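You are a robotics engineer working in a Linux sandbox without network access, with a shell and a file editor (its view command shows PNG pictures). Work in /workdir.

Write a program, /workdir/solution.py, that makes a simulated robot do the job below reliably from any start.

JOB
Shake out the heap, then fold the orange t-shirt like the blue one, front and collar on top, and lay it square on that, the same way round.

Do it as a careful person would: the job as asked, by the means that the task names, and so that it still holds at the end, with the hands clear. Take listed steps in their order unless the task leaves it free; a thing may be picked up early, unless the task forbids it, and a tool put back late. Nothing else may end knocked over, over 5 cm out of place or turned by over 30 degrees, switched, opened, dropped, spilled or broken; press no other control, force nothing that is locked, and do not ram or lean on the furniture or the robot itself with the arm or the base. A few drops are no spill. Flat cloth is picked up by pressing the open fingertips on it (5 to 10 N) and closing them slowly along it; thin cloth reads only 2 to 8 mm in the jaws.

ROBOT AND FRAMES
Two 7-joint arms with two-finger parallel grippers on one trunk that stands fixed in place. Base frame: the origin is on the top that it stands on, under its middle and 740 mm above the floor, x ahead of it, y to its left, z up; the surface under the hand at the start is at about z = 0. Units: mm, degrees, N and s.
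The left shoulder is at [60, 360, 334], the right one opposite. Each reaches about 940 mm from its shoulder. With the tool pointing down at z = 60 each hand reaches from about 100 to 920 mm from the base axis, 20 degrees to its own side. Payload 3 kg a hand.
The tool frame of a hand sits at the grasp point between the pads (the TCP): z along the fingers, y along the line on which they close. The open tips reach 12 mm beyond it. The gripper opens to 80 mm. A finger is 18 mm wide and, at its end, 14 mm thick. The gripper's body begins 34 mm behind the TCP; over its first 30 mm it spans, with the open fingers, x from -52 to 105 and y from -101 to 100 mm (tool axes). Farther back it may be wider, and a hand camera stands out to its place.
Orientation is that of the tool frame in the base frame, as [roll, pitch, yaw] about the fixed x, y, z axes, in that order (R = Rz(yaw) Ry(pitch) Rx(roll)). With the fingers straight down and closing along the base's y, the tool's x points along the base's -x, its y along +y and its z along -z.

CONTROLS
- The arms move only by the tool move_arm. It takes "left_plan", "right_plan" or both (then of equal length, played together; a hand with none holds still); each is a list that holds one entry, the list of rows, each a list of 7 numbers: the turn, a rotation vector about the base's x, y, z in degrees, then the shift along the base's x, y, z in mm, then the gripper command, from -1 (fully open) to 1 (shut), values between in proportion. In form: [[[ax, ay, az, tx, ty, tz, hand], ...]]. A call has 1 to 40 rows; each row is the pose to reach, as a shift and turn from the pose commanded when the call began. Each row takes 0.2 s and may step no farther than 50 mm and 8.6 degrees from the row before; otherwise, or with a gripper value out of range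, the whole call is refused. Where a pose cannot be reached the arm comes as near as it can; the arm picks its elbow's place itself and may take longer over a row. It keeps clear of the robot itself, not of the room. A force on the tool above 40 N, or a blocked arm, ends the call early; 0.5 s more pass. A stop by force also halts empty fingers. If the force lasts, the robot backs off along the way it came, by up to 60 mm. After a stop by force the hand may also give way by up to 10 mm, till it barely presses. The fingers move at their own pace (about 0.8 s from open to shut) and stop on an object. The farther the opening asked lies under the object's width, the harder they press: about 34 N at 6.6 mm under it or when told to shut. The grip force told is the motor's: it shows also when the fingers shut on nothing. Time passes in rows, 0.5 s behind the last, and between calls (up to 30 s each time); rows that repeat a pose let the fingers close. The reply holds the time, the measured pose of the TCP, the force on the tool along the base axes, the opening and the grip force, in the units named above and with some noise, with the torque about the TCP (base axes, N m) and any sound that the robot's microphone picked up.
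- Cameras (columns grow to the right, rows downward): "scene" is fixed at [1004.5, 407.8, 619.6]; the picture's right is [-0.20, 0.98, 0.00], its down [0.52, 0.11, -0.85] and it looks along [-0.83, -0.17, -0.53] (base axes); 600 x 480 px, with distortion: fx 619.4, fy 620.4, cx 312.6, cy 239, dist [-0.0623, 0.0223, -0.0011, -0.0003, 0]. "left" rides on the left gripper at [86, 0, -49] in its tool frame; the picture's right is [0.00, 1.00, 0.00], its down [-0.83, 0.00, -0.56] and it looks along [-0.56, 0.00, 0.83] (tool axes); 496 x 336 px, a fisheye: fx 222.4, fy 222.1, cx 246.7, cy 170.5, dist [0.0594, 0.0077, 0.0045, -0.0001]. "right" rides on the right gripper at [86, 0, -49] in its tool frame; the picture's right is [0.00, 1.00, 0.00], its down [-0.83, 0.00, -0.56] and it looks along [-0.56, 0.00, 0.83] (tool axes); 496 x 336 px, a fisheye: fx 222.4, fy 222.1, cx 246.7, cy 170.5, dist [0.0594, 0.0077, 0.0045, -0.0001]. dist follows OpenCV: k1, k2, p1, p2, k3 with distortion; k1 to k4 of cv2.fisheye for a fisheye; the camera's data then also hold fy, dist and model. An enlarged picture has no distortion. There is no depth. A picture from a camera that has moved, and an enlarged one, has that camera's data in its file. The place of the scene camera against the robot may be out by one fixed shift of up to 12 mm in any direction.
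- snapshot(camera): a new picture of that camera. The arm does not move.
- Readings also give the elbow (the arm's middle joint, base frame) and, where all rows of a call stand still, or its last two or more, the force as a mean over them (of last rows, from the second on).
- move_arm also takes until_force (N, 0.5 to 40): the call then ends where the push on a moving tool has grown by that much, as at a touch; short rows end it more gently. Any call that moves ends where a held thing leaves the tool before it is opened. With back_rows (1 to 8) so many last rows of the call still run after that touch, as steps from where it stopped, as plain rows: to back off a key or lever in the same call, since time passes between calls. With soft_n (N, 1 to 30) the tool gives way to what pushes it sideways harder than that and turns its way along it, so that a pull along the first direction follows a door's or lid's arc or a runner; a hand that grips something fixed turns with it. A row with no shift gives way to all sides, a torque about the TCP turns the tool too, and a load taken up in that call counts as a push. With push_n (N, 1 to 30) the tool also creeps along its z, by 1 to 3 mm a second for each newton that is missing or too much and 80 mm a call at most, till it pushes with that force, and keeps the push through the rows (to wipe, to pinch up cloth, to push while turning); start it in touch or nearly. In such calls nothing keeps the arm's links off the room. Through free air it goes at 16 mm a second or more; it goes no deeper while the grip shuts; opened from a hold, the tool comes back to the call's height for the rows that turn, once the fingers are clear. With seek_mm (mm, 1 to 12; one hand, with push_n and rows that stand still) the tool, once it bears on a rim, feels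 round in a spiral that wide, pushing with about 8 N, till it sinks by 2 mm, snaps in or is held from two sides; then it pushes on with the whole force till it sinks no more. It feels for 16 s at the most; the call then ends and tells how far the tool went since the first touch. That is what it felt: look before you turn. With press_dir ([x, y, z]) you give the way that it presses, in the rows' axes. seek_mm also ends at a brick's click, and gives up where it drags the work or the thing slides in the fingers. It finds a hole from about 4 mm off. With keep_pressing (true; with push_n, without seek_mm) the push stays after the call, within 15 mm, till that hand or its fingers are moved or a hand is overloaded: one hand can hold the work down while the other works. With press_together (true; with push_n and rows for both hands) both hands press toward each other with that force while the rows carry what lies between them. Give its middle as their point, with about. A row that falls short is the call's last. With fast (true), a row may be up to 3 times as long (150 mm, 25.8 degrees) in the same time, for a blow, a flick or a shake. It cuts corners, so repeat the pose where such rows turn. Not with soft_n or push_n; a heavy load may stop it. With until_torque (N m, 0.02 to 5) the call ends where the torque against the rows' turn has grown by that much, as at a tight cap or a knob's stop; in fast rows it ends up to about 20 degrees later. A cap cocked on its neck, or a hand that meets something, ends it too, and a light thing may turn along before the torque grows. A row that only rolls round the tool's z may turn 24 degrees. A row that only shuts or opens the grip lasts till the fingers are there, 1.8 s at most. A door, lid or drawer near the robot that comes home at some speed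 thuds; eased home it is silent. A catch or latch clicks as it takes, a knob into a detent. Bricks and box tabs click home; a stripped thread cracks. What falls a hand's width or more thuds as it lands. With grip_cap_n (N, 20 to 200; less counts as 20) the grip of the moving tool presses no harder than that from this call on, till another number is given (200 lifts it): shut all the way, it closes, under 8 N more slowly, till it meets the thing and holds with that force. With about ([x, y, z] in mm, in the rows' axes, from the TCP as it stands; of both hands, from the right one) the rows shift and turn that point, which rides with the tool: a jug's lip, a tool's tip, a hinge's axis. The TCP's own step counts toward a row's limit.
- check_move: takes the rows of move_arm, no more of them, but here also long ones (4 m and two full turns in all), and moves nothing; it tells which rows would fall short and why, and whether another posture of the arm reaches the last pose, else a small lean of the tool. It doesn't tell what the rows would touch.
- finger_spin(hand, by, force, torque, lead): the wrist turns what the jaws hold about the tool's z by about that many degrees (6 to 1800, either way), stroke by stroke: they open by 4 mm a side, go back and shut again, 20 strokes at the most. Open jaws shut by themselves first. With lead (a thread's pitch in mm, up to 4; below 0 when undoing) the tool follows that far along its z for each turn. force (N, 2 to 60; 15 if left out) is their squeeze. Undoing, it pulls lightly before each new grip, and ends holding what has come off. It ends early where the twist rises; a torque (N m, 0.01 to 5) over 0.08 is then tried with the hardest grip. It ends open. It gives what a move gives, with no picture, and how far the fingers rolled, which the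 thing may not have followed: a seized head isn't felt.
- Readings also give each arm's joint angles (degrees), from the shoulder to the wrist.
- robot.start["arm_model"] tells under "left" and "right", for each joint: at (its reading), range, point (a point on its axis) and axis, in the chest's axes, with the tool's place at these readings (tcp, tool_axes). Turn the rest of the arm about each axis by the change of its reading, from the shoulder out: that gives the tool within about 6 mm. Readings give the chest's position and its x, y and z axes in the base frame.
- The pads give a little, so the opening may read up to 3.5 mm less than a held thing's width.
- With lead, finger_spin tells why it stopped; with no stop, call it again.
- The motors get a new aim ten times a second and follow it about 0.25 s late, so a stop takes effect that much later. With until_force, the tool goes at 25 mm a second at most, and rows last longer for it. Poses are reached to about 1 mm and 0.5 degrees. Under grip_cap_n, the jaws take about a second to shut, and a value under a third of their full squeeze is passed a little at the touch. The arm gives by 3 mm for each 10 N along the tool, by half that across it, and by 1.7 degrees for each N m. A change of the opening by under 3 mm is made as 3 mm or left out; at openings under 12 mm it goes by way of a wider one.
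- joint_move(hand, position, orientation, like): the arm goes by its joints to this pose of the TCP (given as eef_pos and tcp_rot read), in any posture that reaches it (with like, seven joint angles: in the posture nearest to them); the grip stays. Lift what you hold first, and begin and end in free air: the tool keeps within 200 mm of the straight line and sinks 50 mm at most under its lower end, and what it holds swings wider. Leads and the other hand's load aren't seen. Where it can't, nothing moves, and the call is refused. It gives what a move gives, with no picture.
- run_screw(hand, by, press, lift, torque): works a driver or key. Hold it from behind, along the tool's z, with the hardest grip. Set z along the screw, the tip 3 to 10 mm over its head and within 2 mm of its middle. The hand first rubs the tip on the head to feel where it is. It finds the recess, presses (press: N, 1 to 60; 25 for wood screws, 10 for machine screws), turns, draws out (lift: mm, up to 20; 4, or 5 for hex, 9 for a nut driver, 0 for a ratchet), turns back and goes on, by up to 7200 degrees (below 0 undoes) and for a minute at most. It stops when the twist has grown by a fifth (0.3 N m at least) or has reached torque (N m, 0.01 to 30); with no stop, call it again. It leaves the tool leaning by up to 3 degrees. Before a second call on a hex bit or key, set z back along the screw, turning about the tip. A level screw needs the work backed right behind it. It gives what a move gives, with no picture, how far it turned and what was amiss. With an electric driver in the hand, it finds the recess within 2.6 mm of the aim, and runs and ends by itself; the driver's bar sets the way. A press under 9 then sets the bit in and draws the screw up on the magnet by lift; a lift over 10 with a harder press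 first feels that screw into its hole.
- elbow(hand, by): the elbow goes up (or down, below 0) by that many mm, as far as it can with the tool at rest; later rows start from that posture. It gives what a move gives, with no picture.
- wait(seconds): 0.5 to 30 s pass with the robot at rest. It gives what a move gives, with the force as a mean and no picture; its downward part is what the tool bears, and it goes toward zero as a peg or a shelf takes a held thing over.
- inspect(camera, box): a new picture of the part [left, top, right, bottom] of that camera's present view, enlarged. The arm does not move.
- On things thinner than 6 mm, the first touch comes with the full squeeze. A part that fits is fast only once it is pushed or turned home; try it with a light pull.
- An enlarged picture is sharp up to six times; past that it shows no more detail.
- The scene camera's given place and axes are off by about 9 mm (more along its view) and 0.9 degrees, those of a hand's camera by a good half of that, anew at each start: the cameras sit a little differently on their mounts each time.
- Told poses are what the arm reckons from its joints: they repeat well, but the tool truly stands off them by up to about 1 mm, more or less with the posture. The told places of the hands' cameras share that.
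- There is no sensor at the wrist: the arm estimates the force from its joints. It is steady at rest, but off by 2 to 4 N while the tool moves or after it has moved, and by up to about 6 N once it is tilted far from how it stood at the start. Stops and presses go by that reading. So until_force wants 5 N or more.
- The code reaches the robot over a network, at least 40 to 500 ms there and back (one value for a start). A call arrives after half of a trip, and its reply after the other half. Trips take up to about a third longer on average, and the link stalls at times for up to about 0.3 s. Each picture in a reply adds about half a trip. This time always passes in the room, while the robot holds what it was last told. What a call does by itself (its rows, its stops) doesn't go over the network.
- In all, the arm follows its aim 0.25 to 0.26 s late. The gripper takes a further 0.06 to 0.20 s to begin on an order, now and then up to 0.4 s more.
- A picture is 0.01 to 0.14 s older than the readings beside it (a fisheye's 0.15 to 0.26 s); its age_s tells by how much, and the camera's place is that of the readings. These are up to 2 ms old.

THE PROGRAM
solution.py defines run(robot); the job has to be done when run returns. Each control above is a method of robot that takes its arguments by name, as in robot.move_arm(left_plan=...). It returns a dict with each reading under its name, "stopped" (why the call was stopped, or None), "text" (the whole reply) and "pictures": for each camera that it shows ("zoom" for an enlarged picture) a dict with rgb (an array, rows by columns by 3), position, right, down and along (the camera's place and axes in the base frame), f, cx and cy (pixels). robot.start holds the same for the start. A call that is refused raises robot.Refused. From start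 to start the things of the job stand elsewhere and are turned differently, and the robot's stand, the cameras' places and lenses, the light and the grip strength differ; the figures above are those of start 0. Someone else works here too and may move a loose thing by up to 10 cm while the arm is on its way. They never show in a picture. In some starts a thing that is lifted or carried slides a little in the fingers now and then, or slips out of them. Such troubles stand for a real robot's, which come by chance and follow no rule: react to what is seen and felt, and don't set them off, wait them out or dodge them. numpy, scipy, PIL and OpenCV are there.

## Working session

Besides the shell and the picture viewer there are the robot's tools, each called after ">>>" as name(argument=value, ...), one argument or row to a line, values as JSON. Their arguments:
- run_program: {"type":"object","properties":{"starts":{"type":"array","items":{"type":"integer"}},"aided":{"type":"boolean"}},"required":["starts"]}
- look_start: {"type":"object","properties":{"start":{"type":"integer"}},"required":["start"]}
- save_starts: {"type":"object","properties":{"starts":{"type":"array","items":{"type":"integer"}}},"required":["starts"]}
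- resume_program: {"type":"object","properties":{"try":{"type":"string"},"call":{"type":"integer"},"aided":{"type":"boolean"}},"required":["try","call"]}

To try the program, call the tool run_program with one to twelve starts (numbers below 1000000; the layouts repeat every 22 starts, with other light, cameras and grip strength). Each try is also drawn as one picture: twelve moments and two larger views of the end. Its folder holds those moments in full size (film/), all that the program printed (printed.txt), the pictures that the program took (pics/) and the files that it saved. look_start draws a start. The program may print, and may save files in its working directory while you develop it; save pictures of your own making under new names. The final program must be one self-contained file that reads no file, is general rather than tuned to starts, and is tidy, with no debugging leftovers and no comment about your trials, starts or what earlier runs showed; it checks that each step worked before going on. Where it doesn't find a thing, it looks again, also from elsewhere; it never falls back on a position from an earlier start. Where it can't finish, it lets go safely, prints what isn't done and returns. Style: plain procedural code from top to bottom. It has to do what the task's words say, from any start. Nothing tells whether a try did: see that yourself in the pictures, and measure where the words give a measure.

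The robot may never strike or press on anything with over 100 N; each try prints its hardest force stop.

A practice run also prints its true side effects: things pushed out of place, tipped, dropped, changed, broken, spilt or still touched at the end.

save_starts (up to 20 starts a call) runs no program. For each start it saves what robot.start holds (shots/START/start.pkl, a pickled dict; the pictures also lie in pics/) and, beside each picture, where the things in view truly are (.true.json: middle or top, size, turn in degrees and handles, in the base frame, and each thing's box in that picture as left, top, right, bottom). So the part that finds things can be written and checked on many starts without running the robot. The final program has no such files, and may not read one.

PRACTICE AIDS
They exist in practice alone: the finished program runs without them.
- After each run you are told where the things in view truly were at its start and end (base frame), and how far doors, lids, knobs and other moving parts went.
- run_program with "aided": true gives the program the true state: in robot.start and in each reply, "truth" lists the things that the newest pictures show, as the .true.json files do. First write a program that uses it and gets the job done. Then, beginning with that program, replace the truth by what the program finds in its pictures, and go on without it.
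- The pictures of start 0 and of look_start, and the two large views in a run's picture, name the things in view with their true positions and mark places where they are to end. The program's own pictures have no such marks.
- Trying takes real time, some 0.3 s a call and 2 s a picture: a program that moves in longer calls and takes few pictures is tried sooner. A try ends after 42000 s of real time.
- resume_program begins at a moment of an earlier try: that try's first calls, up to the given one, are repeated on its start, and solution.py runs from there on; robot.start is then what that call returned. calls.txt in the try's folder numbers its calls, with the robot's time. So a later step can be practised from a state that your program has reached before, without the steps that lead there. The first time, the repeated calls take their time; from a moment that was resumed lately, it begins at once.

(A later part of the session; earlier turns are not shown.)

```bash
cd /workdir && cat dev/parts/3_*.py
```

```text
# ---------------------------------------------------------------- seeing

def camera_axes(picture):
    return np.array([picture["right"], picture["down"], picture["along"]], float).T


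def corrected(picture):
    """The picture with its camera's place and axes put right."""
    error, axes = scene["camera_error"][HANDS.index(picture["hand"])], camera_axes(picture)
    right, down, along = (axes @ Rotation.from_rotvec(error[3:], degrees=True).as_matrix()).T
    return {**picture, "position": picture["position"] + axes @ error[:3], "right": right, "down": down, "along": along}


def from_above(picture, z, grid=GRID):
    """The logarithm of a hand camera's colours at the grid's places; nan where it does not see them."""
    x, y, depth = np.moveaxis((in_space(grid, z) - picture["position"]) @ camera_axes(picture), -1, 0)
    angle = np.arctan2(np.hypot(x, y), depth)
    spread = angle * np.polyval([*picture["dist"][3::-1], 1], angle**2) / (np.hypot(x, y) + 1e-9)
    u, v = picture["cx"] + picture["f"] * x * spread, picture["cy"] + picture["fy"] * y * spread
    rgb = cv2.GaussianBlur(picture["rgb"].astype("f4"), (0, 0), 0.6)
    colours = np.log(cv2.remap(rgb, u.astype("f4"), v.astype("f4"), cv2.INTER_LINEAR) + 4)
    clear_of_fingers = v < picture["cy"] + 58 + picture["shut"] * np.clip(1.3 * (abs(u - picture["cx"]) - 45), 0, 55)
    colours[~(clear_of_fingers & (v > 1) & (u > 1) & (u < rgb.shape[1] - 2) & (angle < 1.02))] = np.nan
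    return colours


def warmth(colours):
    return colours[..., 0] - colours[..., 2]


def redness(colours):
    return colours[..., 0] - 1.5 * colours[..., 1] + 0.5 * colours[..., 2]


def pale(colours):
    warm = cv2.GaussianBlur(warmth(colours), (0, 0), 0.7)
    return cleaned((warm < 0.55) & (warm > -0.05) & ~grown(warm < -0.2, 8), 4)


def disc(mm):
    return cv2.getStructuringElement(cv2.MORPH_ELLIPSE, (2 * round(mm / CELL) + 1,) * 2)


def grown(mask, mm):
    return cv2.dilate(mask.astype("u1"), disc(mm)) > 0


def cleaned(mask, mm):
    return cv2.morphologyEx(mask.astype("u1"), cv2.MORPH_OPEN, disc(mm)) > 0


def value_at(image, p):
    cell = (np.asarray(p) - GRID[0, 0]) / CELL
    return image[np.clip(np.rint(cell.real).astype(int), 0, GRID.shape[0] - 1),
                 np.clip(np.rint(cell.imag).astype(int), 0, GRID.shape[1] - 1)]


def area(mask):
    return mask.sum() * CELL**2


def blobs(mask):
    """The mask's separate parts with their holes filled, the largest first."""
    contours = cv2.findContours(mask.astype("u1"), cv2.RETR_EXTERNAL, cv2.CHAIN_APPROX_NONE)[0]
    return [cv2.drawContours(np.zeros(mask.shape, "u1"), [c], 0, 1, -1) > 0
            for c in sorted(contours, key=cv2.contourArea, reverse=True)[:4]]


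def even_outline(corners, smooth=1):
    """Points about 6 mm apart along a closed polygon, with their outward normals."""
    corners = np.r_[corners, corners[0]]
    way = np.r_[0, np.cumsum(abs(np.diff(corners)))]
    points = np.interp(np.linspace(0, way[-1], max(int(way[-1] / 6), 8), endpoint=False), way, corners)
    normals = unit(np.roll(points, -smooth) - np.roll(points, smooth)) / 1j
    return points, normals * np.sign((points.conj() * normals).real.sum())


def outline(mask):
    contour = max(cv2.findContours(mask.astype("u1"), cv2.RETR_EXTERNAL, cv2.CHAIN_APPROX_NONE)[0], key=len)
    points, normals = even_outline(GRID[contour[:, 0, 1], contour[:, 0, 0]], 2)
    return points + normals * CELL / 2, normals


def pattern(half):
    """The points and normals of a symmetric piece of outline that is open at its near end."""
    corners = mirrored(half)
    points, normals = even_outline(corners)
    return part_of((points, normals), (abs(points.real - corners[-1].real) > 1) | (abs(points.imag) > corners[-1].imag))


def part_of(edge, chosen):
    return edge[0][chosen], edge[1][chosen]


def misfit(edge, model, frame):
    """Distances between seen points (rows) and model points (columns); large where they face apart."""
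    facing = (edge[1][:, None] / (model[1] * frame[1])).real
    return abs(edge[0][:, None] - place(frame, model[0])) + 100 * over(0.85 - facing)


def refine(edge, model, frame):
    """Slides and turns the frame till the model lies on the nearest parts of the seen edge."""
    origin, direction = frame
    for reach in (16, 12, 9, 7, 5, 5):
        distances = misfit(edge, model, (origin, direction))
        nearest, weight = distances.argmin(1), np.exp(-(distances.min(1) / reach) ** 2 / 4)
        points, normals = place((origin, direction), model[0][nearest]), model[1][nearest] * direction
        pivot = np.average(points, weights=weight + 1e-9)
        slopes = np.c_[normals.real, normals.imag, (1j * (points - pivot) / normals).real / 100] * weight[:, None]
        gaps = ((edge[0] - points) / normals).real * weight
        x, y, turn = np.linalg.solve(slopes.T @ slopes + 0.3 * np.eye(3), slopes.T @ gaps)
        origin = pivot + x + 1j * y + (origin - pivot) * np.exp(1j * turn / 100)
        direction = direction * np.exp(1j * turn / 100)
    return origin, direction


def fits(edge, model, directions, count):
    """Frames in which the model lies on much of the seen edge, found by voting."""
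    found, middle = [], edge[0].mean()
    for direction in directions:
        i, j = np.nonzero((edge[1][:, None] / (model[1] * direction)).real > 0.96)
        cells = (edge[0][i] - model[0][j] * direction - middle) / 6 + 100 + 100j
        votes = np.histogram2d(cells.real, cells.imag, 200, [[0, 200]] * 2)[0]
        votes = cv2.GaussianBlur(votes, (0, 0), 1)
        x, y = np.unravel_index(votes.argmax(), votes.shape)
        found.append((votes.max(), middle + 6 * (x - 99.5 + 1j * (y - 99.5)), direction))
    peaks = []
    for _, origin, direction in sorted(found, key=lambda f: -f[0]):
        if all(abs(origin - o) + 200 * abs(direction - d) > 60 for o, d in peaks):
            peaks.append((origin, direction))
    return [refine(edge, model, frame) for frame in peaks[:count]]


def matched(edge, model, frame, tolerance=8):
    """For each model point, how well (0 to 1) the seen edge runs through it."""
    return np.exp(-(over(misfit(edge, model, frame).min(0) - 3) / tolerance) ** 2)


def grain_matches(pictures):
    """Pairs of rays (two picture numbers, two directions in their cameras) that meet the same wood grain."""
    grains = []
    for picture in pictures:
        colours = from_above(picture, 0)
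        wood = (warmth(colours) > 0.35) & (redness(colours) < 0.27)
        grey = np.nan_to_num(colours.mean(-1), nan=4)
        grain = cv2.GaussianBlur(grey, (0, 0), 0.5) - cv2.GaussianBlur(grey, (0, 0), 4)
        grain /= np.sqrt(cv2.GaussianBlur(grain**2, (0, 0), 8) + 1e-4)
        wood &= (abs(GRID.real - 380) < 430) & (abs(GRID.imag) < 680)
        grains.append((np.clip(128 + 45 * grain, 0, 255).astype("u1"), ~grown(~wood, 28)))
    pairs = []
    for i, j in zip(*np.triu_indices(len(pictures), 1)):
        both = (grains[i][1] & grains[j][1]).astype("u1")
        spots = cv2.goodFeaturesToTrack(grains[i][0], 150, 0.01, 12, mask=both, blockSize=15)
        for u, v in [] if spots is None else spots[:, 0].astype(int):
            window, patch = grains[j][0][v - 21:v + 22, u - 21:u + 22], grains[i][0][v - 13:v + 14, u - 13:u + 14]
            score = cv2.matchTemplate(window, patch, cv2.TM_CCOEFF_NORMED)
            a, b = np.unravel_index(score.argmax(), score.shape)
            if score[a, b] < 0.55 or min(a, b) < 1 or max(a, b) > 15:
                continue
            peak = score[a - 1:a + 2, b - 1:b + 2]
            da, db = np.gradient(peak)
            mixed = (da[1, 2] - da[1, 0]) / 2
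            bend = [[np.diff(peak[:, 1], 2)[0], mixed], [mixed, np.diff(peak[1], 2)[0]]]
            if np.linalg.eigvalsh(bend).max() < -0.015:
                shift = CELL * flat([a - 8, b - 8] - np.linalg.solve(bend, [da[1, 1], db[1, 1]]))
                rays = [(in_space(p, 0) - pictures[k]["position"]) @ camera_axes(pictures[k])
                        for k, p in ((i, GRID[v, u]), (j, GRID[v, u] + shift))]
                pairs.append([i, j, *rays[0], *rays[1]])
    return np.array(pairs).reshape(-1, 8)


def calibrate(pictures):
    """Finds how the hand cameras sit on their mounts, so that all pictures agree on the table's grain."""
    def disagreement(error, pairs, scale):
        scene["camera_error"] = error.reshape(2, 6)
        views = [corrected(p) for p in pictures]
        places, axes = np.array([v["position"] for v in views]), np.array([camera_axes(v) for v in views])
        hits = []
        for k, ray in ((pairs[:, 0].astype(int), pairs[:, 2:5]), (pairs[:, 1].astype(int), pairs[:, 5:])):
            ray = np.einsum("nij,nj->ni", axes[k], ray)
            hits.append(places[k, :2] - ray[:, :2] * places[k, 2:] / ray[:, 2:])
        return np.r_[(hits[0] - hits[1]).ravel() / scale, error / np.tile([4, 4, 6, 0.5, 0.5, 0.5], 2)]

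    scene["camera_error"] = np.zeros((2, 6))
    for scale in (3, 1):
        pairs = grain_matches([corrected(p) for p in pictures])
        best = least_squares(disagreement, scene["camera_error"].ravel(), loss="cauchy", args=(pairs, scale))
        scene["camera_error"] = best.x.reshape(2, 6)


def median_seen(views):
    """The median over the views that see a place; 0 where none does."""
    views = np.sort(views, 0)
    count = np.isfinite(views).sum(0, keepdims=True)
    middle = [np.take_along_axis(views, k, 0)[0] for k in (over(count - 1) // 2, count // 2)]
    return np.nan_to_num(np.mean(middle, 0))


def find_pile(pictures):
    """Finds the blue shirt, its height from the pictures' parallax and its collar from outline and seam."""
    model, guess = even_outline(mirrored(FOLDED)), 30
    views = [from_above(p, guess) for p in pictures]
    best = (0.6, None)
    for blob in blobs(cleaned(median_seen([warmth(v) for v in views]) < -0.1, 10)):
        edge = outline(blob)
        for frame in fits(edge, model, heading(np.arange(0, 360, 5)), 1):
            best = max(best, (matched(edge, model, frame).mean(), blob), key=lambda b: b[0])
    if best[1] is None:
        return False
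    near = grown(best[1], 25)
    whole = [k for k, v in enumerate(views) if np.isfinite(v[near]).all()
             and 0.85 < area(near & (warmth(v) < -0.1)) / area(best[1]) < 1.2]
    if not whole:
        return False
    slopes, places = [[0, 0, 0.05]], [0.05 * guess]
    for k in whole:
        middle, eye = GRID[near & (warmth(views[k]) < -0.1)].mean(), np.array(pictures[k]["position"])
        lean = (flat(eye) - middle) / (eye[2] - guess)
        slopes += [[1, 0, -lean.real], [0, 1, -lean.imag]]
        places += [(middle - lean * guess).real, (middle - lean * guess).imag]
    x, y, z = np.linalg.lstsq(slopes, places, rcond=None)[0]
    scene["pile_top"] = z + 13
    colours = median_seen([from_above(pictures[k], z + 8) for k in whole])
    edge = outline(blobs(cleaned(near & (warmth(colours) < -0.1), 10))[0])
    grey = cv2.GaussianBlur(colours.mean(-1), (0, 0), 1)

    def likeness(frame):
        seam = value_at(grey, place(frame, COLLAR - 14)) - value_at(grey, place(frame, COLLAR))
        return matched(edge, model, frame, 4).mean() + 3 * np.median(seam)

    first = fits(edge, model, heading(np.arange(0, 360, 5)), 1)[0]
    scene["pile"] = max((refine(edge, model, (x + 1j * y, first[1] * 1j**k)) for k in range(4)), key=likeness)
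    return True


def find_table(pictures):
    """Finds the table's four edges. One that does not show clearly is put just beyond what stands on it."""
    slopes = []
    for colours in (from_above(p, 0) for p in pictures):
        tints = cv2.GaussianBlur(np.dstack([warmth(colours), 2 * redness(colours), colours.mean(-1) / 2]), (0, 0), 1.3)
        slopes.append(np.gradient(tints, CELL, axis=(0, 1)))
    slope = flat(np.moveaxis(median_seen(slopes), 0, -1))
    strength = length(abs(slope))[..., 0]
    steep = strength > 0.002
    weight = np.minimum(strength[steep] / 0.006, 1) * CELL**2 / 12
    slope, points = slope[steep] / strength[steep][:, None], GRID[steep]
    standing = np.r_[list(SHOULDER.values()), place(scene["pile"], mirrored(FOLDED))]

    def edge_toward(normal):
        nearest = (standing / normal).real.max()
        beyond = (points / normal).real - nearest
        square_on = ((slope / normal).real ** 2).sum(1) ** 2
        lengths = np.bincount((beyond[beyond > 0] / 4).astype(int), (weight * square_on)[beyond > 0], 400)
        lengths = np.convolve(lengths, np.ones(3), "same") - np.convolve(lengths, np.ones(21) / 7, "same")
        return lengths.max(), nearest + (4 * lengths.argmax() + 2 if lengths.max() > 280 else 45)

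    def sides(angle):
        return np.array([edge_toward(heading(angle) * 1j**k) for k in range(4)])

    angle = max(np.arange(0, 90, 1.5), key=lambda a: sides(a)[:, 0].sum())
    angle = max(angle + np.arange(-1, 1.1, 0.5), key=lambda a: sides(a)[:, 0].sum())
    scene["table"] = heading(angle) * 1j ** np.arange(4), sides(angle)[:, 1]


def follow_pile(pictures):
    """Keeps the pile's place up to date from as much of its edge as shows."""
    points, normals = [], []
    for picture in pictures:
        colours = from_above(picture, scene["pile_top"] - 5)
        blue = cleaned((warmth(colours) < -0.1) & (abs(GRID - scene["pile"][0]) < 260), 5)
        blue &= outside(scene["table"], GRID) < 20
        for blob in blobs(blue):
            p, n = outline(blob)
            beside = value_at(colours, p + 9 * n)
            free = (redness(beside) < scene["wood"] + 0.1) & (warmth(beside) > 0.5) & (area(blob) > 1500)
            points, normals = np.r_[points, p[free]], np.r_[normals, n[free]]
    if len(points) > 40:
        edge, model = (points, normals), even_outline(mirrored(FOLDED))
        frames = fits(edge, model, scene["pile"][1] * heading(np.arange(-40, 41, 5)), 1)
        frames.append(refine(edge, model, scene["pile"]))
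        shares = [matched(edge, model, frame, 4).mean() for frame in frames]
        if max(shares) > 0.45:
            scene["pile"] = frames[int(shares[1] > shares[0] - 0.1)]


def find_shirt(colours):
    """What a view from above shows of the orange shirt, or None."""
    on_table = (outside(scene["table"], GRID) < -3) & (abs(GRID) > 70)
    for h in HANDS:
        on_table &= abs(GRID - SHOULDER[h]) > 105
    red, warm = (cv2.GaussianBlur(tint(colours), (0, 0), 0.7) for tint in (redness, warmth))
    wood = on_table & (warm > 0.5) & (red < 0.27)
    if area(wood) < 5000:
        return None
    scene["wood"] = np.median(red[wood])
    orange = cleaned(on_table & (red > scene["wood"] + 0.125) & (warm > red + 0.33), 2.5)
    parts = blobs(orange)
    if not parts or area(parts[0]) < 4000:
        return None
    near = grown(parts[0], 40)
    daisy = pale(colours) & near & (outside(convex_sides(GRID[orange & near]), GRID) < 0)
    mask = blobs(orange | grown(daisy, 4))[0]
    return {"mask": mask, "edge": outline(mask), "print": GRID[daisy & mask], "middle": GRID[mask].mean(),
            "whole": np.isfinite(red[grown(mask, 10)]).all()}


def eye(p, z, yaw, tilt=22):
    """The pose that puts a hand's camera at this place, looking nearly straight down."""
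    poses = pose(p, z, yaw, tilt * heading(yaw), 80)
    poses[..., :3] -= CAMERA @ tool_axes(poses)
    return poses


def snap(hands):
    now["robot"].wait(seconds=0.5)
    return [{**now["robot"].snapshot(camera=h)["pictures"][h], "hand": h, "shut": h in shut_hands()} for h in hands]


def survey(turn=0):
    """Looks over the whole table from six places; gives the middle of the orange shirt, or None."""
    pictures = []
    for p, z, yaw, tilt in ((400 + 200j, 620, 0, 22), (430 + 400j, 500, -80, 22), (520 + 230j, 520, -165, 30)):
        travel({h: eye(p.real + 1j * SIDE[h] * (p.imag + 2 * turn), z, SIDE[h] * (yaw + turn), tilt) for h in HANDS})
        pictures += snap(HANDS)
    calibrate(pictures)
    pictures = [corrected(p) for p in pictures]
    if not find_pile(pictures):
        return None
    find_table(pictures)
    shirt = find_shirt(median_seen([from_above(p, 4) for p in pictures]))
    return shirt and shirt["middle"]


def glance(p, z=520):
    """Looks down on p with an empty hand; gives what shows of the shirt, or None."""
    choices = []
    for h in HANDS:
        if h not in shut_hands():
            poses = eye(p, z, -90 * SIDE[h] + np.arange(-120, 121, 15))
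            effort = abs(poses[:, 3] - now[h][3]) + abs(p - SHOULDER[h]) - 30 * np.minimum(room({h: poses}), 25)
            effort += 40 * abs(lean_of(leaned(h, poses)) - lean_of(poses))
            choices.append((effort.min(), h, poses[effort.argmin()]))
    _, h, goal = min(choices, key=lambda c: c[0])
    travel({h: goal})
    picture = corrected(snap([h])[0])
    follow_pile([picture])
    shirt = find_shirt(from_above(picture, height(p) + 18 if scene["lay"][0] in ("folded", "carried") else height(GRID) + 4))
    if shirt:
        scene["shirt"] = shirt["middle"]
    return shirt


def look():
    """Looks at the shirt where it is thought to lie, and again till all of it is in view."""
    for z in (540, 580, 620):
        shirt = glance(scene["shirt"], z)
        if shirt and shirt["whole"]:
            break
    return shirt
```

```bash
cd /workdir && cat dev/parts/4_*.py dev/parts/5_*.py
```

```text
# ---------------------------------------------------------------- handling cloth

def holding(hands, middle, z, angle, span=0, roll=10):
    """Poses of shut hands that stand span apart along angle, with their cameras outward.

    The wrists of hands that are close together roll apart, unless the arm is bent too sharply for that.
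    """
    poses = {}
    for h in hands:
        outward = SIDE[h] * heading(angle)
        p = middle + outward * span / 2
        lean = (len(hands) == 2) * (np.asarray(span) < 200) * np.clip((abs(p - SHOULDER[h]) + z - 390) / 8, 0, roll)
        poses[h] = pose(p, np.maximum(z, height(p, 5) + 22), angle - 90 - 90 * SIDE[h], outward * lean)
    return poses


def descent(h, grip, opening, inward, levels):
    """Poses so far above a pinch, with the jaws open and the finger on the inward side over the grip."""
    p = flat(grip) - inward * opening / 2
    lean = lean_of(leaned(h, pose(p, PINCH_Z, grip[..., 3], lean_of(grip))))
    z = PINCH_Z + 0.15 * abs(lean) + scene["pile_top"] * (off_pile(p) < -5)
    return pose(p[..., None], z[..., None] + levels, grip[..., 3:4], lean[..., None], opening)


def pinch_room(grips, opening, inward=0):
    return room({h: descent(h, grip, opening, inward, [135, 60, 0]) for h, grip in grips.items()}).min(-1)


def holds(h, least=0.7):
    return h in shut_hands() and least < now["reply"][h + "_opening"]


def check_hold(hands):
    for h in hands:
        if not holds(h):
            raise RuntimeError(f"the {h} hand holds no cloth")


def pinch(grips, opening, inward=0, least=1.5):
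    """Presses the open fingertips on the cloth and shuts them slowly; the one on the inward side stands still."""
    above = {h: descent(h, grip, opening, inward, [135, 42]) for h, grip in grips.items()}
    middle = np.mean([flat(p) for p in [*grips.values(), *(now[h] for h in shut_hands())]])
    aside = {h: unit(flat(grip) - middle) * over(150 - abs(flat(grip) - middle)) for h, grip in grips.items()}
    if pinch_room(grips, opening, inward) < -8:
        raise RuntimeError("no room for the pinch")
    travel({h: way[0] + pose(aside[h], 0, 0) for h, way in above.items()})
    go(above, 100)
    gaps = np.r_[np.linspace(opening, 12, 5), 0, 0]
    for h, grip in grips.items():
        on_pile = above[h][1, 2] > 80
        way = descent(h, grip, opening, inward, [25, 20, 15, 10, 6, 4, 2] + [0, -2, -4] * int(on_pile))
        deeper = 0
        for _ in range(3):
            go({h: way}, may_stop=True, anyway=True, until_force=9 if on_pile else 12)
            z = max(way[-1, 2] - 2, now["reply"][h + "_eef_pos"][2] - 2.2) - deeper
            go({h: pose(flat(grip) - inward * gaps / 2, z + (gaps == 0), grip[3], lean_of(way[-1]), gaps)}, may_stop=True, anyway=True)
            if holds(h, least) or z > way[6, 2] + 14:
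                break
            deeper += -1 if now["reply"]["stopped"] else 0.6
            go({h: pose(flat(now[h]), now[h][2] + np.array([4, 4, 4]), grip[3], lean_of(now[h]), opening)}, anyway=True)
    check_hold(grips)


def let_go(hands, toward, opening, stroke=0, climb=0):
    """Opens with one finger standing still, strokes the cloth's edge flat and rises."""
    shifts = toward * (opening * np.array([0.25] + [0.5] * 6) + stroke * np.array([0, 0, 0, 0.5, 1, 1, 1]))
    rises = np.array([0, 0, 0, climb / 2, climb, 50, 110])
    gaps = opening * np.array([0.5] + [1] * 6)
    keep = [0, 1, 2, 3, 4, 5, 6] if stroke > 20 else [0, 1, 2, 4, 5, 6] if stroke else [0, 1, 2, 5, 6]
    go({h: pose(flat(now[h]) + shifts, now[h][2] + rises, now[h][3], lean_of(now[h]), gaps)[keep] for h in hands}, anyway=True)


def rise(h):
    """Lifts an open hand off the cloth, away from the other hand and the trunk."""
    aside = np.r_[0, 70 * heading(np.arange(0, 360, 45))]
    ways = pose(flat(now[h]) + np.outer(aside, [0, 1]), now[h][2] + np.array([45, 120]), now[h][3], lean_of(now[h]), 34)
    go({h: ways[np.argmax(np.minimum(room({h: ways[:, 1]}, now), 70) - abs(aside) / 10)]}, 70, anyway=True)


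def set_down(hands):
    """Lowers what these hands hold, opens them and lifts them clear."""
    ways = {}
    for h in hands:
        low = min(now[h][2], height(flat(now[h])) + 45)
        lean = unit(lean_of(now[h])) * min(abs(lean_of(now[h])), 12) * (abs(flat(now["left"] - now["right"])) < 200)
        ways[h] = pose(flat(now[h]), low, now[h][3], lean, np.array([0, 34, 34, 34]))
    if ways:
        if room(rows_through(ways, 45), now).min() < 0:
            travel({})
        go(ways, anyway=True)
    for h in ways:
        rise(h)


def lift(goals, speed):
    """Peels the held shirt off what it lies on and takes it to these poses. It must not drag over the pile."""
    start, end = (np.mean([flat(poses[h]) for h in goals]) for poses in (now, goals))
    along, choices = scene["shirt"] - start, []
    for peel in (1.2, 0.8, 0.4, 0) if off_pile(start + along * np.arange(3)).min() < -10 else (0.4, 0):
        middle = start + peel * along * np.array([0.2, 0.75, 1, 0.5, 0]) + (end - start) * np.array([0, 0, 0, 0.5, 1])
        for share in np.array([[0, 0.1, 0.4, 0.7, 1], [0.2, 0.7, 1, 1, 1]]):
            ways = {}
            for h, goal in goals.items():
                first, last = flat(now[h]) - start + 1e-6, flat(goal) - end + 1e-6
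                ways[h] = now[h] + np.outer(share, goal - now[h])
                z = now[h][2] + (goal[2] - now[h][2]) * np.array([0.15, 0.5, 1, 1, 1])
                ways[h][:, :3] = in_space(middle + first * (last / first) ** share, z)
            choices.append((min(room(rows_through(ways, speed), now)[1:].min(), -2), ways))
    go(max(choices, key=lambda c: c[0])[1], speed)
    check_hold(goals)


def recover(keep_hold):
    """After a hitch: opens the hands and lifts them clear. One that holds the shirt up may keep it."""
    now["reply"] = now["robot"].wait(seconds=0.5)
    take_bearings(HANDS)
    keeper = [h for h in HANDS if keep_hold and holds(h) and now[h][2] > 120][:1]
    holders = [] if keeper else list(filter(holds, HANDS))
    for h in HANDS:
        try:
            if h in keeper:
                scene["shirt"] = flat(now[h])
            elif h not in holders and (now[h][6] == 0 or now[h][2] < 120):
                go({h: pose(flat(now[h]), now[h][2] + np.zeros(3), now[h][3], lean_of(now[h]), 34)}, anyway=True)
                rise(h)
            if h == HANDS[-1]:
                set_down(holders)
        except (RuntimeError, now["robot"].Refused) as hitch:
            print("while letting go:", hitch)


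# ---------------------------------------------------------------- choosing places

def awkward(h, p):
    """How hard it is for this hand to work at p."""
    reach = abs(p - SHOULDER[h])
    cramped = over(310 - reach) + 2 * over(280 - reach) + 3 * over(260 - abs(p - SHOULDER[OTHER[h]]))
    return cramped + over(reach - 680) + over(170 - np.real(p))


def pair_cost(frame, spot):
    """How hard it is to work with the left hand at this spot of the frame and the right one opposite."""
    askew = abs(np.angle(frame[1], deg=True))
    return awkward("left", place(frame, spot)) + awkward("right", place(frame, np.conj(spot))) + askew / 4


def crowding(frame, half, mind_pile=True):
    """The cost of a cloth of this half outline reaching onto the pile, against the arms or over the table's edge."""
    free = [-outside(scene["table"], GRID) - 5] + [abs(GRID - s) - 105 for s in SHOULDER.values()]
    free += [off_pile(GRID) - 15] * mind_pile
    rim = even_outline(mirrored(half))[0]
    points = place((frame[0][:, None], frame[1][:, None]), np.r_[rim[::4], (rim[::12] + rim.mean()) / 2, rim.mean()])
    depth = over(-value_at(np.min(free, 0), points)).max(1)
    return 5 * depth + depth**2 / 4


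def spots(xs, ys, angles, lengths=0):
    """Every combination of a place, a direction and a length."""
    return [a.ravel() for a in np.meshgrid(xs[:, None] + 1j * ys, heading(angles), lengths)]


def cheapest(cost, margin):
    """The index of the cheapest candidate that leaves the arms room (margin gives that)."""
    for chunk in np.argsort(cost)[:1600].reshape(-1, 40):
        spare = margin(chunk)
        if spare.max() > 6:
            return chunk[np.argmin(cost[chunk] + over(20 - spare) + 1e4 * (spare <= 6))]
    raise RuntimeError("no room to lay the shirt")


# ---------------------------------------------------------------- shaking out

def shake_and_lay(hands, frame, laid, cost, drop, span=0, halt=999):
    """Lifts the held shirt, shakes it and lays its free end out flat; the hands keep their hold.

    The cheapest of the candidates is taken and given back: frame is where the free end comes to lie,
    pointing away from the hands, laid is how far they have room to draw back and drop how high they begin.
    """
    def way(k):
        away, far = frame[1][k, None], laid[k, None]
        back = np.minimum(far, [-20, -65, 25, -20, 5, 110, halt, 999])
        z = (drop + 0 * laid)[k, None] - back + [95, 95, 95, 50, 0, 0, 0, 0]
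        z[..., -1] = 30 if halt < 999 else 45
        spans = span - over(span - HEM_SPAN) * np.array([0, 0, 0, 0, 0, 0.7, 1, 1])
        angle = pair_angle(away * (1j if len(hands) == 2 else -SIDE[hands[0]]))
        return holding(hands, frame[0][k, None] - away * back, z, angle, spans)

    k = cheapest(cost, lambda k: (room(way(k), PARK) + [0, 10, 10, 0, 0, 0, 0, 0]).min(-1))
    ways = way(k)
    scene["lay"] = None, None
    travel({})
    lift({h: p[0] for h, p in ways.items()}, 90)
    go({h: p[[2, 1] * 3 + [0] * 5] for h, p in ways.items()}, 135)
    go({h: p[3:-1] for h, p in ways.items()})
    scene["shirt"] = frame[0][k] - frame[1][k] * min(laid[k], 300) / 2
    check_hold(hands)
    return (frame[0][k], frame[1][k]), laid[k]


def lay_in_line(h):
    """Lays the shirt that hangs from this hand in a line, with its lowest tip toward the other hand."""
    end, away, laid = spots(np.arange(160, 401, 20), SIDE[h] * np.arange(20, 261, 20),
                            -90 * SIDE[h] + np.arange(-45, 46, 7.5), 270)
    frame = (end + away * laid, away)
    cost = crowding(frame, [100 + 70j, -300 + 70j]) / 2 + 2 * awkward(OTHER[h], place(frame, 66)) + awkward(h, end) / 2
    cost += abs(frame[0] - 280 + 50j * SIDE[h]) / 3
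    return shake_and_lay([h], frame, laid, cost, TIP_DROP)[0]


def toward_trunk(lengths, aside):
    """Candidates for a lay with both hands that ends before the trunk: frames, lengths and costs."""
    end, away, laid = spots(np.arange(110, 321, 15), np.arange(-aside, aside + 1, 15), np.arange(-45, 46, 7.5), lengths)
    return (end + away * laid, away), laid, lengths.max() - laid + 0.15 * pair_cost((end, away), 130j)


def look_ahead(lay):
    """What the two hands that hold the shirt see of its laid end, each on its side; the strip between is filled in."""
    q, hand = local(lay, GRID), local(lay, flat(now["left"]))
    grid = place(lay, q.real + 1j * np.where(q.imag > 0, 1, -1) * np.maximum(abs(q.imag), 45))
    left, right = (from_above(corrected(p), height(grid) + 4, grid) for p in snap(HANDS))
    colours = np.where(q.imag[..., None] * hand.imag > 0, left, right)
    colours[q.real < hand.real + 25] = np.nan
    return find_shirt(colours)


def lay_by_tips(span):
    """Lays out what hangs below the two held tips; gives the frame of that and what the hands see of it."""
    frame, laid, cost = toward_trunk(np.array([120, 135, 150]), 90)
    cost += crowding(frame, [28, 28 + 150j, -90 + 170j, -190 + 170j]) + pair_cost(frame, -30 + 128j)
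    cost += 2 * abs(np.angle(frame[1], deg=True)) + abs(frame[0].imag) / 2
    lay = shake_and_lay(HANDS, frame, laid, cost, TIPS_DROP, span)[0]
    return lay, look_ahead(lay)


def hem_lays():
    """Candidates for a lay by the hem: frames, lengths, costs and drops. If need be, the chest lies on the pile.

    The cost tells how well the hands will then get at sleeves, hem and waist.
    """
    frame, laid, cost = toward_trunk(np.arange(HEM_ROOM - 135, HEM_ROOM + 1, 15), 180)
    half = [-55, 8 + 72j, -35 + 195j, -90 + 230j, -170 + 195j, -250 + 145j]
    hem = np.maximum(25 - laid, -295)
    cost += over(325 - laid) - 0.4 * (HEM_ROOM - laid) + pair_cost(frame, -160 + 62j) + pair_cost(frame, -40 + 62j)
    cost += sum(4 * over(300 - abs(place(frame, hem + 62j * SIDE[h]) - SHOULDER[h])) for h in HANDS)
    for sleeve in (-102 + 170j, -102 - 170j):
        cost += np.minimum(*(awkward(h, place(frame, sleeve)) for h in HANDS))
    beside = crowding(frame, half) + 1.3 * over(30 - off_pile(frame[0]))
    waist, sleeves = (off_pile(place(frame, PILE_SLIDE + np.c_[[spot, spot.conjugate()]])) for spot in (-150 + 62j, -100 + 125j))
    upon = crowding(frame, half, False) + PILE_COST * (1 + (waist.prod(0) < 0))
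    upon += 3 * over(32 - abs(waist - 8)).sum(0) + 2 * over(26 - sleeves).sum(0)
    cost += np.minimum(beside, upon)
    best = np.argsort(cost)[:1600]
    frame = frame[0][best], frame[1][best]
    grips = holding(HANDS, place(frame, hem[best]), 0, pair_angle(1j * frame[1]), 2 * GRIP_ASIDE)
    cost = cost[best] + 5 * over(5 - pinch_room(grips, 28, frame[1]))
    return frame, laid[best], cost, HEM_DROP + scene["pile_top"] * (upon < beside)[best]


def lay_by_hem(grips, inward):
    """Takes the hem's corners and lays the whole shirt out with its collar away from the robot."""
    pinch(grips, 28, inward)
    lay, laid = shake_and_lay(HANDS, *hem_lays(), HEM_SPAN, 220)
    taut = HEM_DROP - 22 - 0.7 * height(place(lay, -35), 5)
    back = min(laid - 12, taut)
    ends = holding(HANDS, place(lay, -np.array([back, laid])), 30, pair_angle(1j * lay[1]), HEM_SPAN)
    for h, (end, last) in ends.items():
        lean = lean_of(leaned(h, last))
        ends[h] = pose(flat(end), 20 + 0.42 * abs(lean), end[3], lean)
    go(ends)
    let_go(HANDS, -lay[1], 24, min(laid - 12 - back, 48))
    scene["lay"] = "by the hem", lay


def best_grip(h, spot, inward):
    """A grip for this spot, across the inward direction if there is room for that, and its margin."""
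    grips = holding([h], spot, 0, GRIP_ANGLES)
    spare = pinch_room(grips, 40)
    k = np.argmax(np.minimum(spare, 20) - abs(GRIP_ANGLES - 90) / 30 + 5 * abs((heading(GRIP_ANGLES) / inward).real))
    return {h: grips[h][k]}, spare[k]


def take(hands, spot, inward):
    """Pinches this spot with the first of these hands that has room; gives that hand."""
    for h in hands:
        grip, spare = best_grip(h, spot, inward)
        if spare > 0:
            pinch(grip, 40)
            return h
    raise RuntimeError("the shirt is out of reach")


def just_inside(shirt, tip):
    """A spot on the cloth just inside this point of its outline, and the direction that leads there."""
    inward = unit(GRID[shirt["mask"] & (abs(GRID - tip) < 45)].mean() - tip)
    return tip + 24 * inward, inward


def outermost(shirt, frame, around, outward, within):
    """The outline's outermost point near this place of the frame."""
    points = local(frame, shirt["edge"][0])
    return shirt["edge"][0][np.argmax((points / outward).real - 100 * over(abs(points - around) - within))]


def best_fit(shirt, model, directions):
    frame = fits(shirt["edge"], model, directions, 1)[0]
    return matched(shirt["edge"], model, frame).mean(), frame


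def face_up(shirt, around):
    return np.sum(abs(shirt["print"] - around) < 70) * CELL**2 > 600


def edge_along(shirt, frame, start, direction):
    """How far the cloth reaches from a point of the frame in this direction."""
    steps = np.arange(0, 400.0)
    on_cloth = value_at(shirt["mask"], place(frame, start + direction * steps))
    return steps[on_cloth.argmin()]


def pair_grips(shirt, frame, asides, inset):
    """Grips for both hands at these places across the frame, just inside the far edge, and their inward direction."""
    left, right = (place(frame, 1j * s - 70 - inset + edge_along(shirt, frame, 1j * s - 70, 1)) for s in asides)
    return holding(HANDS, (left + right) / 2, 0, pair_angle(left - right), abs(left - right)), 1j * unit(left - right)


def hem_fit(shirt, lay):
    return best_fit(shirt, pattern(HEM), lay[1] * heading(np.arange(-36, 37, 3)))


def flat_hem(shirt, lay):
    """The grips for the hem's corners and their inward direction, if the hem lies flat there; else None."""
    share, frame = hem_fit(shirt, lay)
    if share < 0.8 or area(shirt["mask"]) < 39000:
        return None
    asides = [side * (np.clip(edge_along(shirt, frame, -24, 1j * side), 125, 160) - 18) for side in (1, -1)]
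    grips, inward = pair_grips(shirt, frame, asides, 32)
    return (grips, inward) if pinch_room(grips, 28, inward) > -3 else None


def nearest_first(spot):
    return sorted(HANDS, key=lambda h: awkward(h, spot) + abs(spot - SHOULDER[h]) / 20)


def take_tip(shirt, merit):
    """Takes the shirt by the point of its outline with the most merit, if that is a sound place to pinch."""
    points, normals = shirt["edge"]
    inside = points - 24 * normals
    unsound = over(outside(scene["table"], points) + 30) + 3 * over(40 - abs(off_pile(inside) - 5))
    unsound += np.minimum(*(awkward(h, inside) for h in HANDS))
    luck = now["dice"].uniform(0, 1 + 40 * scene["hitches"], len(points))
    spot, inward = just_inside(shirt, points[np.argmax(merit - unsound + luck)])
    take(nearest_first(spot), spot, inward)


def take_sleeve(shirt, frame, crosswise):
    """Takes the shirt that lies in this frame by a sleeve. Taken crosswise, it will come to lie the other side up."""
    choices = []
    for h in HANDS:
        side = 1j * SIDE[h] * (-1 if crosswise else 1)
        spot, inward = just_inside(shirt, outermost(shirt, frame, -120 + 185 * side, side, 70))
        choices.append((min(best_grip(h, spot, inward)[1], 20) + abs(local(frame, spot).imag) / 5, h, spot, inward))
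    _, h, spot, inward = max(choices, key=lambda c: c[0])
    take([h], spot, inward)


def pass_on(h):
    """Lays out the shirt that hangs from this hand and takes its lowest tip. If both then hold a tip, goes on with both."""
    line = lay_in_line(h)
    shirt = glance(line[0])
    if shirt is None:
        raise RuntimeError("the shirt is out of sight")
    tip = outermost(shirt, line, -80, 1, 220)
    spot, inward = just_inside(shirt, tip)
    if local(line, tip).real > -15 and best_grip(OTHER[h], spot, inward)[1] > 0:
        return spread(take([OTHER[h]], spot, inward))
    set_down([h])
    take(nearest_first(spot), spot, inward)


def spread(newest):
    """Trades the two held tips for the corners that hang lowest, till the hem lies flat before the hands."""
    span = TIPS_SPAN
    for trades in range(4):
        lay, shirt = lay_by_tips(span)
        if shirt is None:
            break
        if hem_fit(shirt, lay)[0] > 0.75:
            set_down(HANDS)
            return scene.update(lay=("by two tips", lay))
        points = local(lay, shirt["edge"][0])
        corner = np.argmax(points.real + 0.55 * abs(points.imag) - 9 * over(-105 - points.real))
        h = HANDS[int(points[corner].imag < 0)]
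        spot, inward = just_inside(shirt, shirt["edge"][0][corner])
        if trades == 3 or best_grip(h, spot, inward)[1] <= 0:
            break
        set_down([h])
        newest = take([h], spot, inward)
        between = np.hypot(TIPS_DROP + points[corner].real - 24, span / 2 + abs(points[corner].imag))
        span = np.clip(between - 30, 200, TIPS_SPAN)
    set_down([OTHER[newest]])
```

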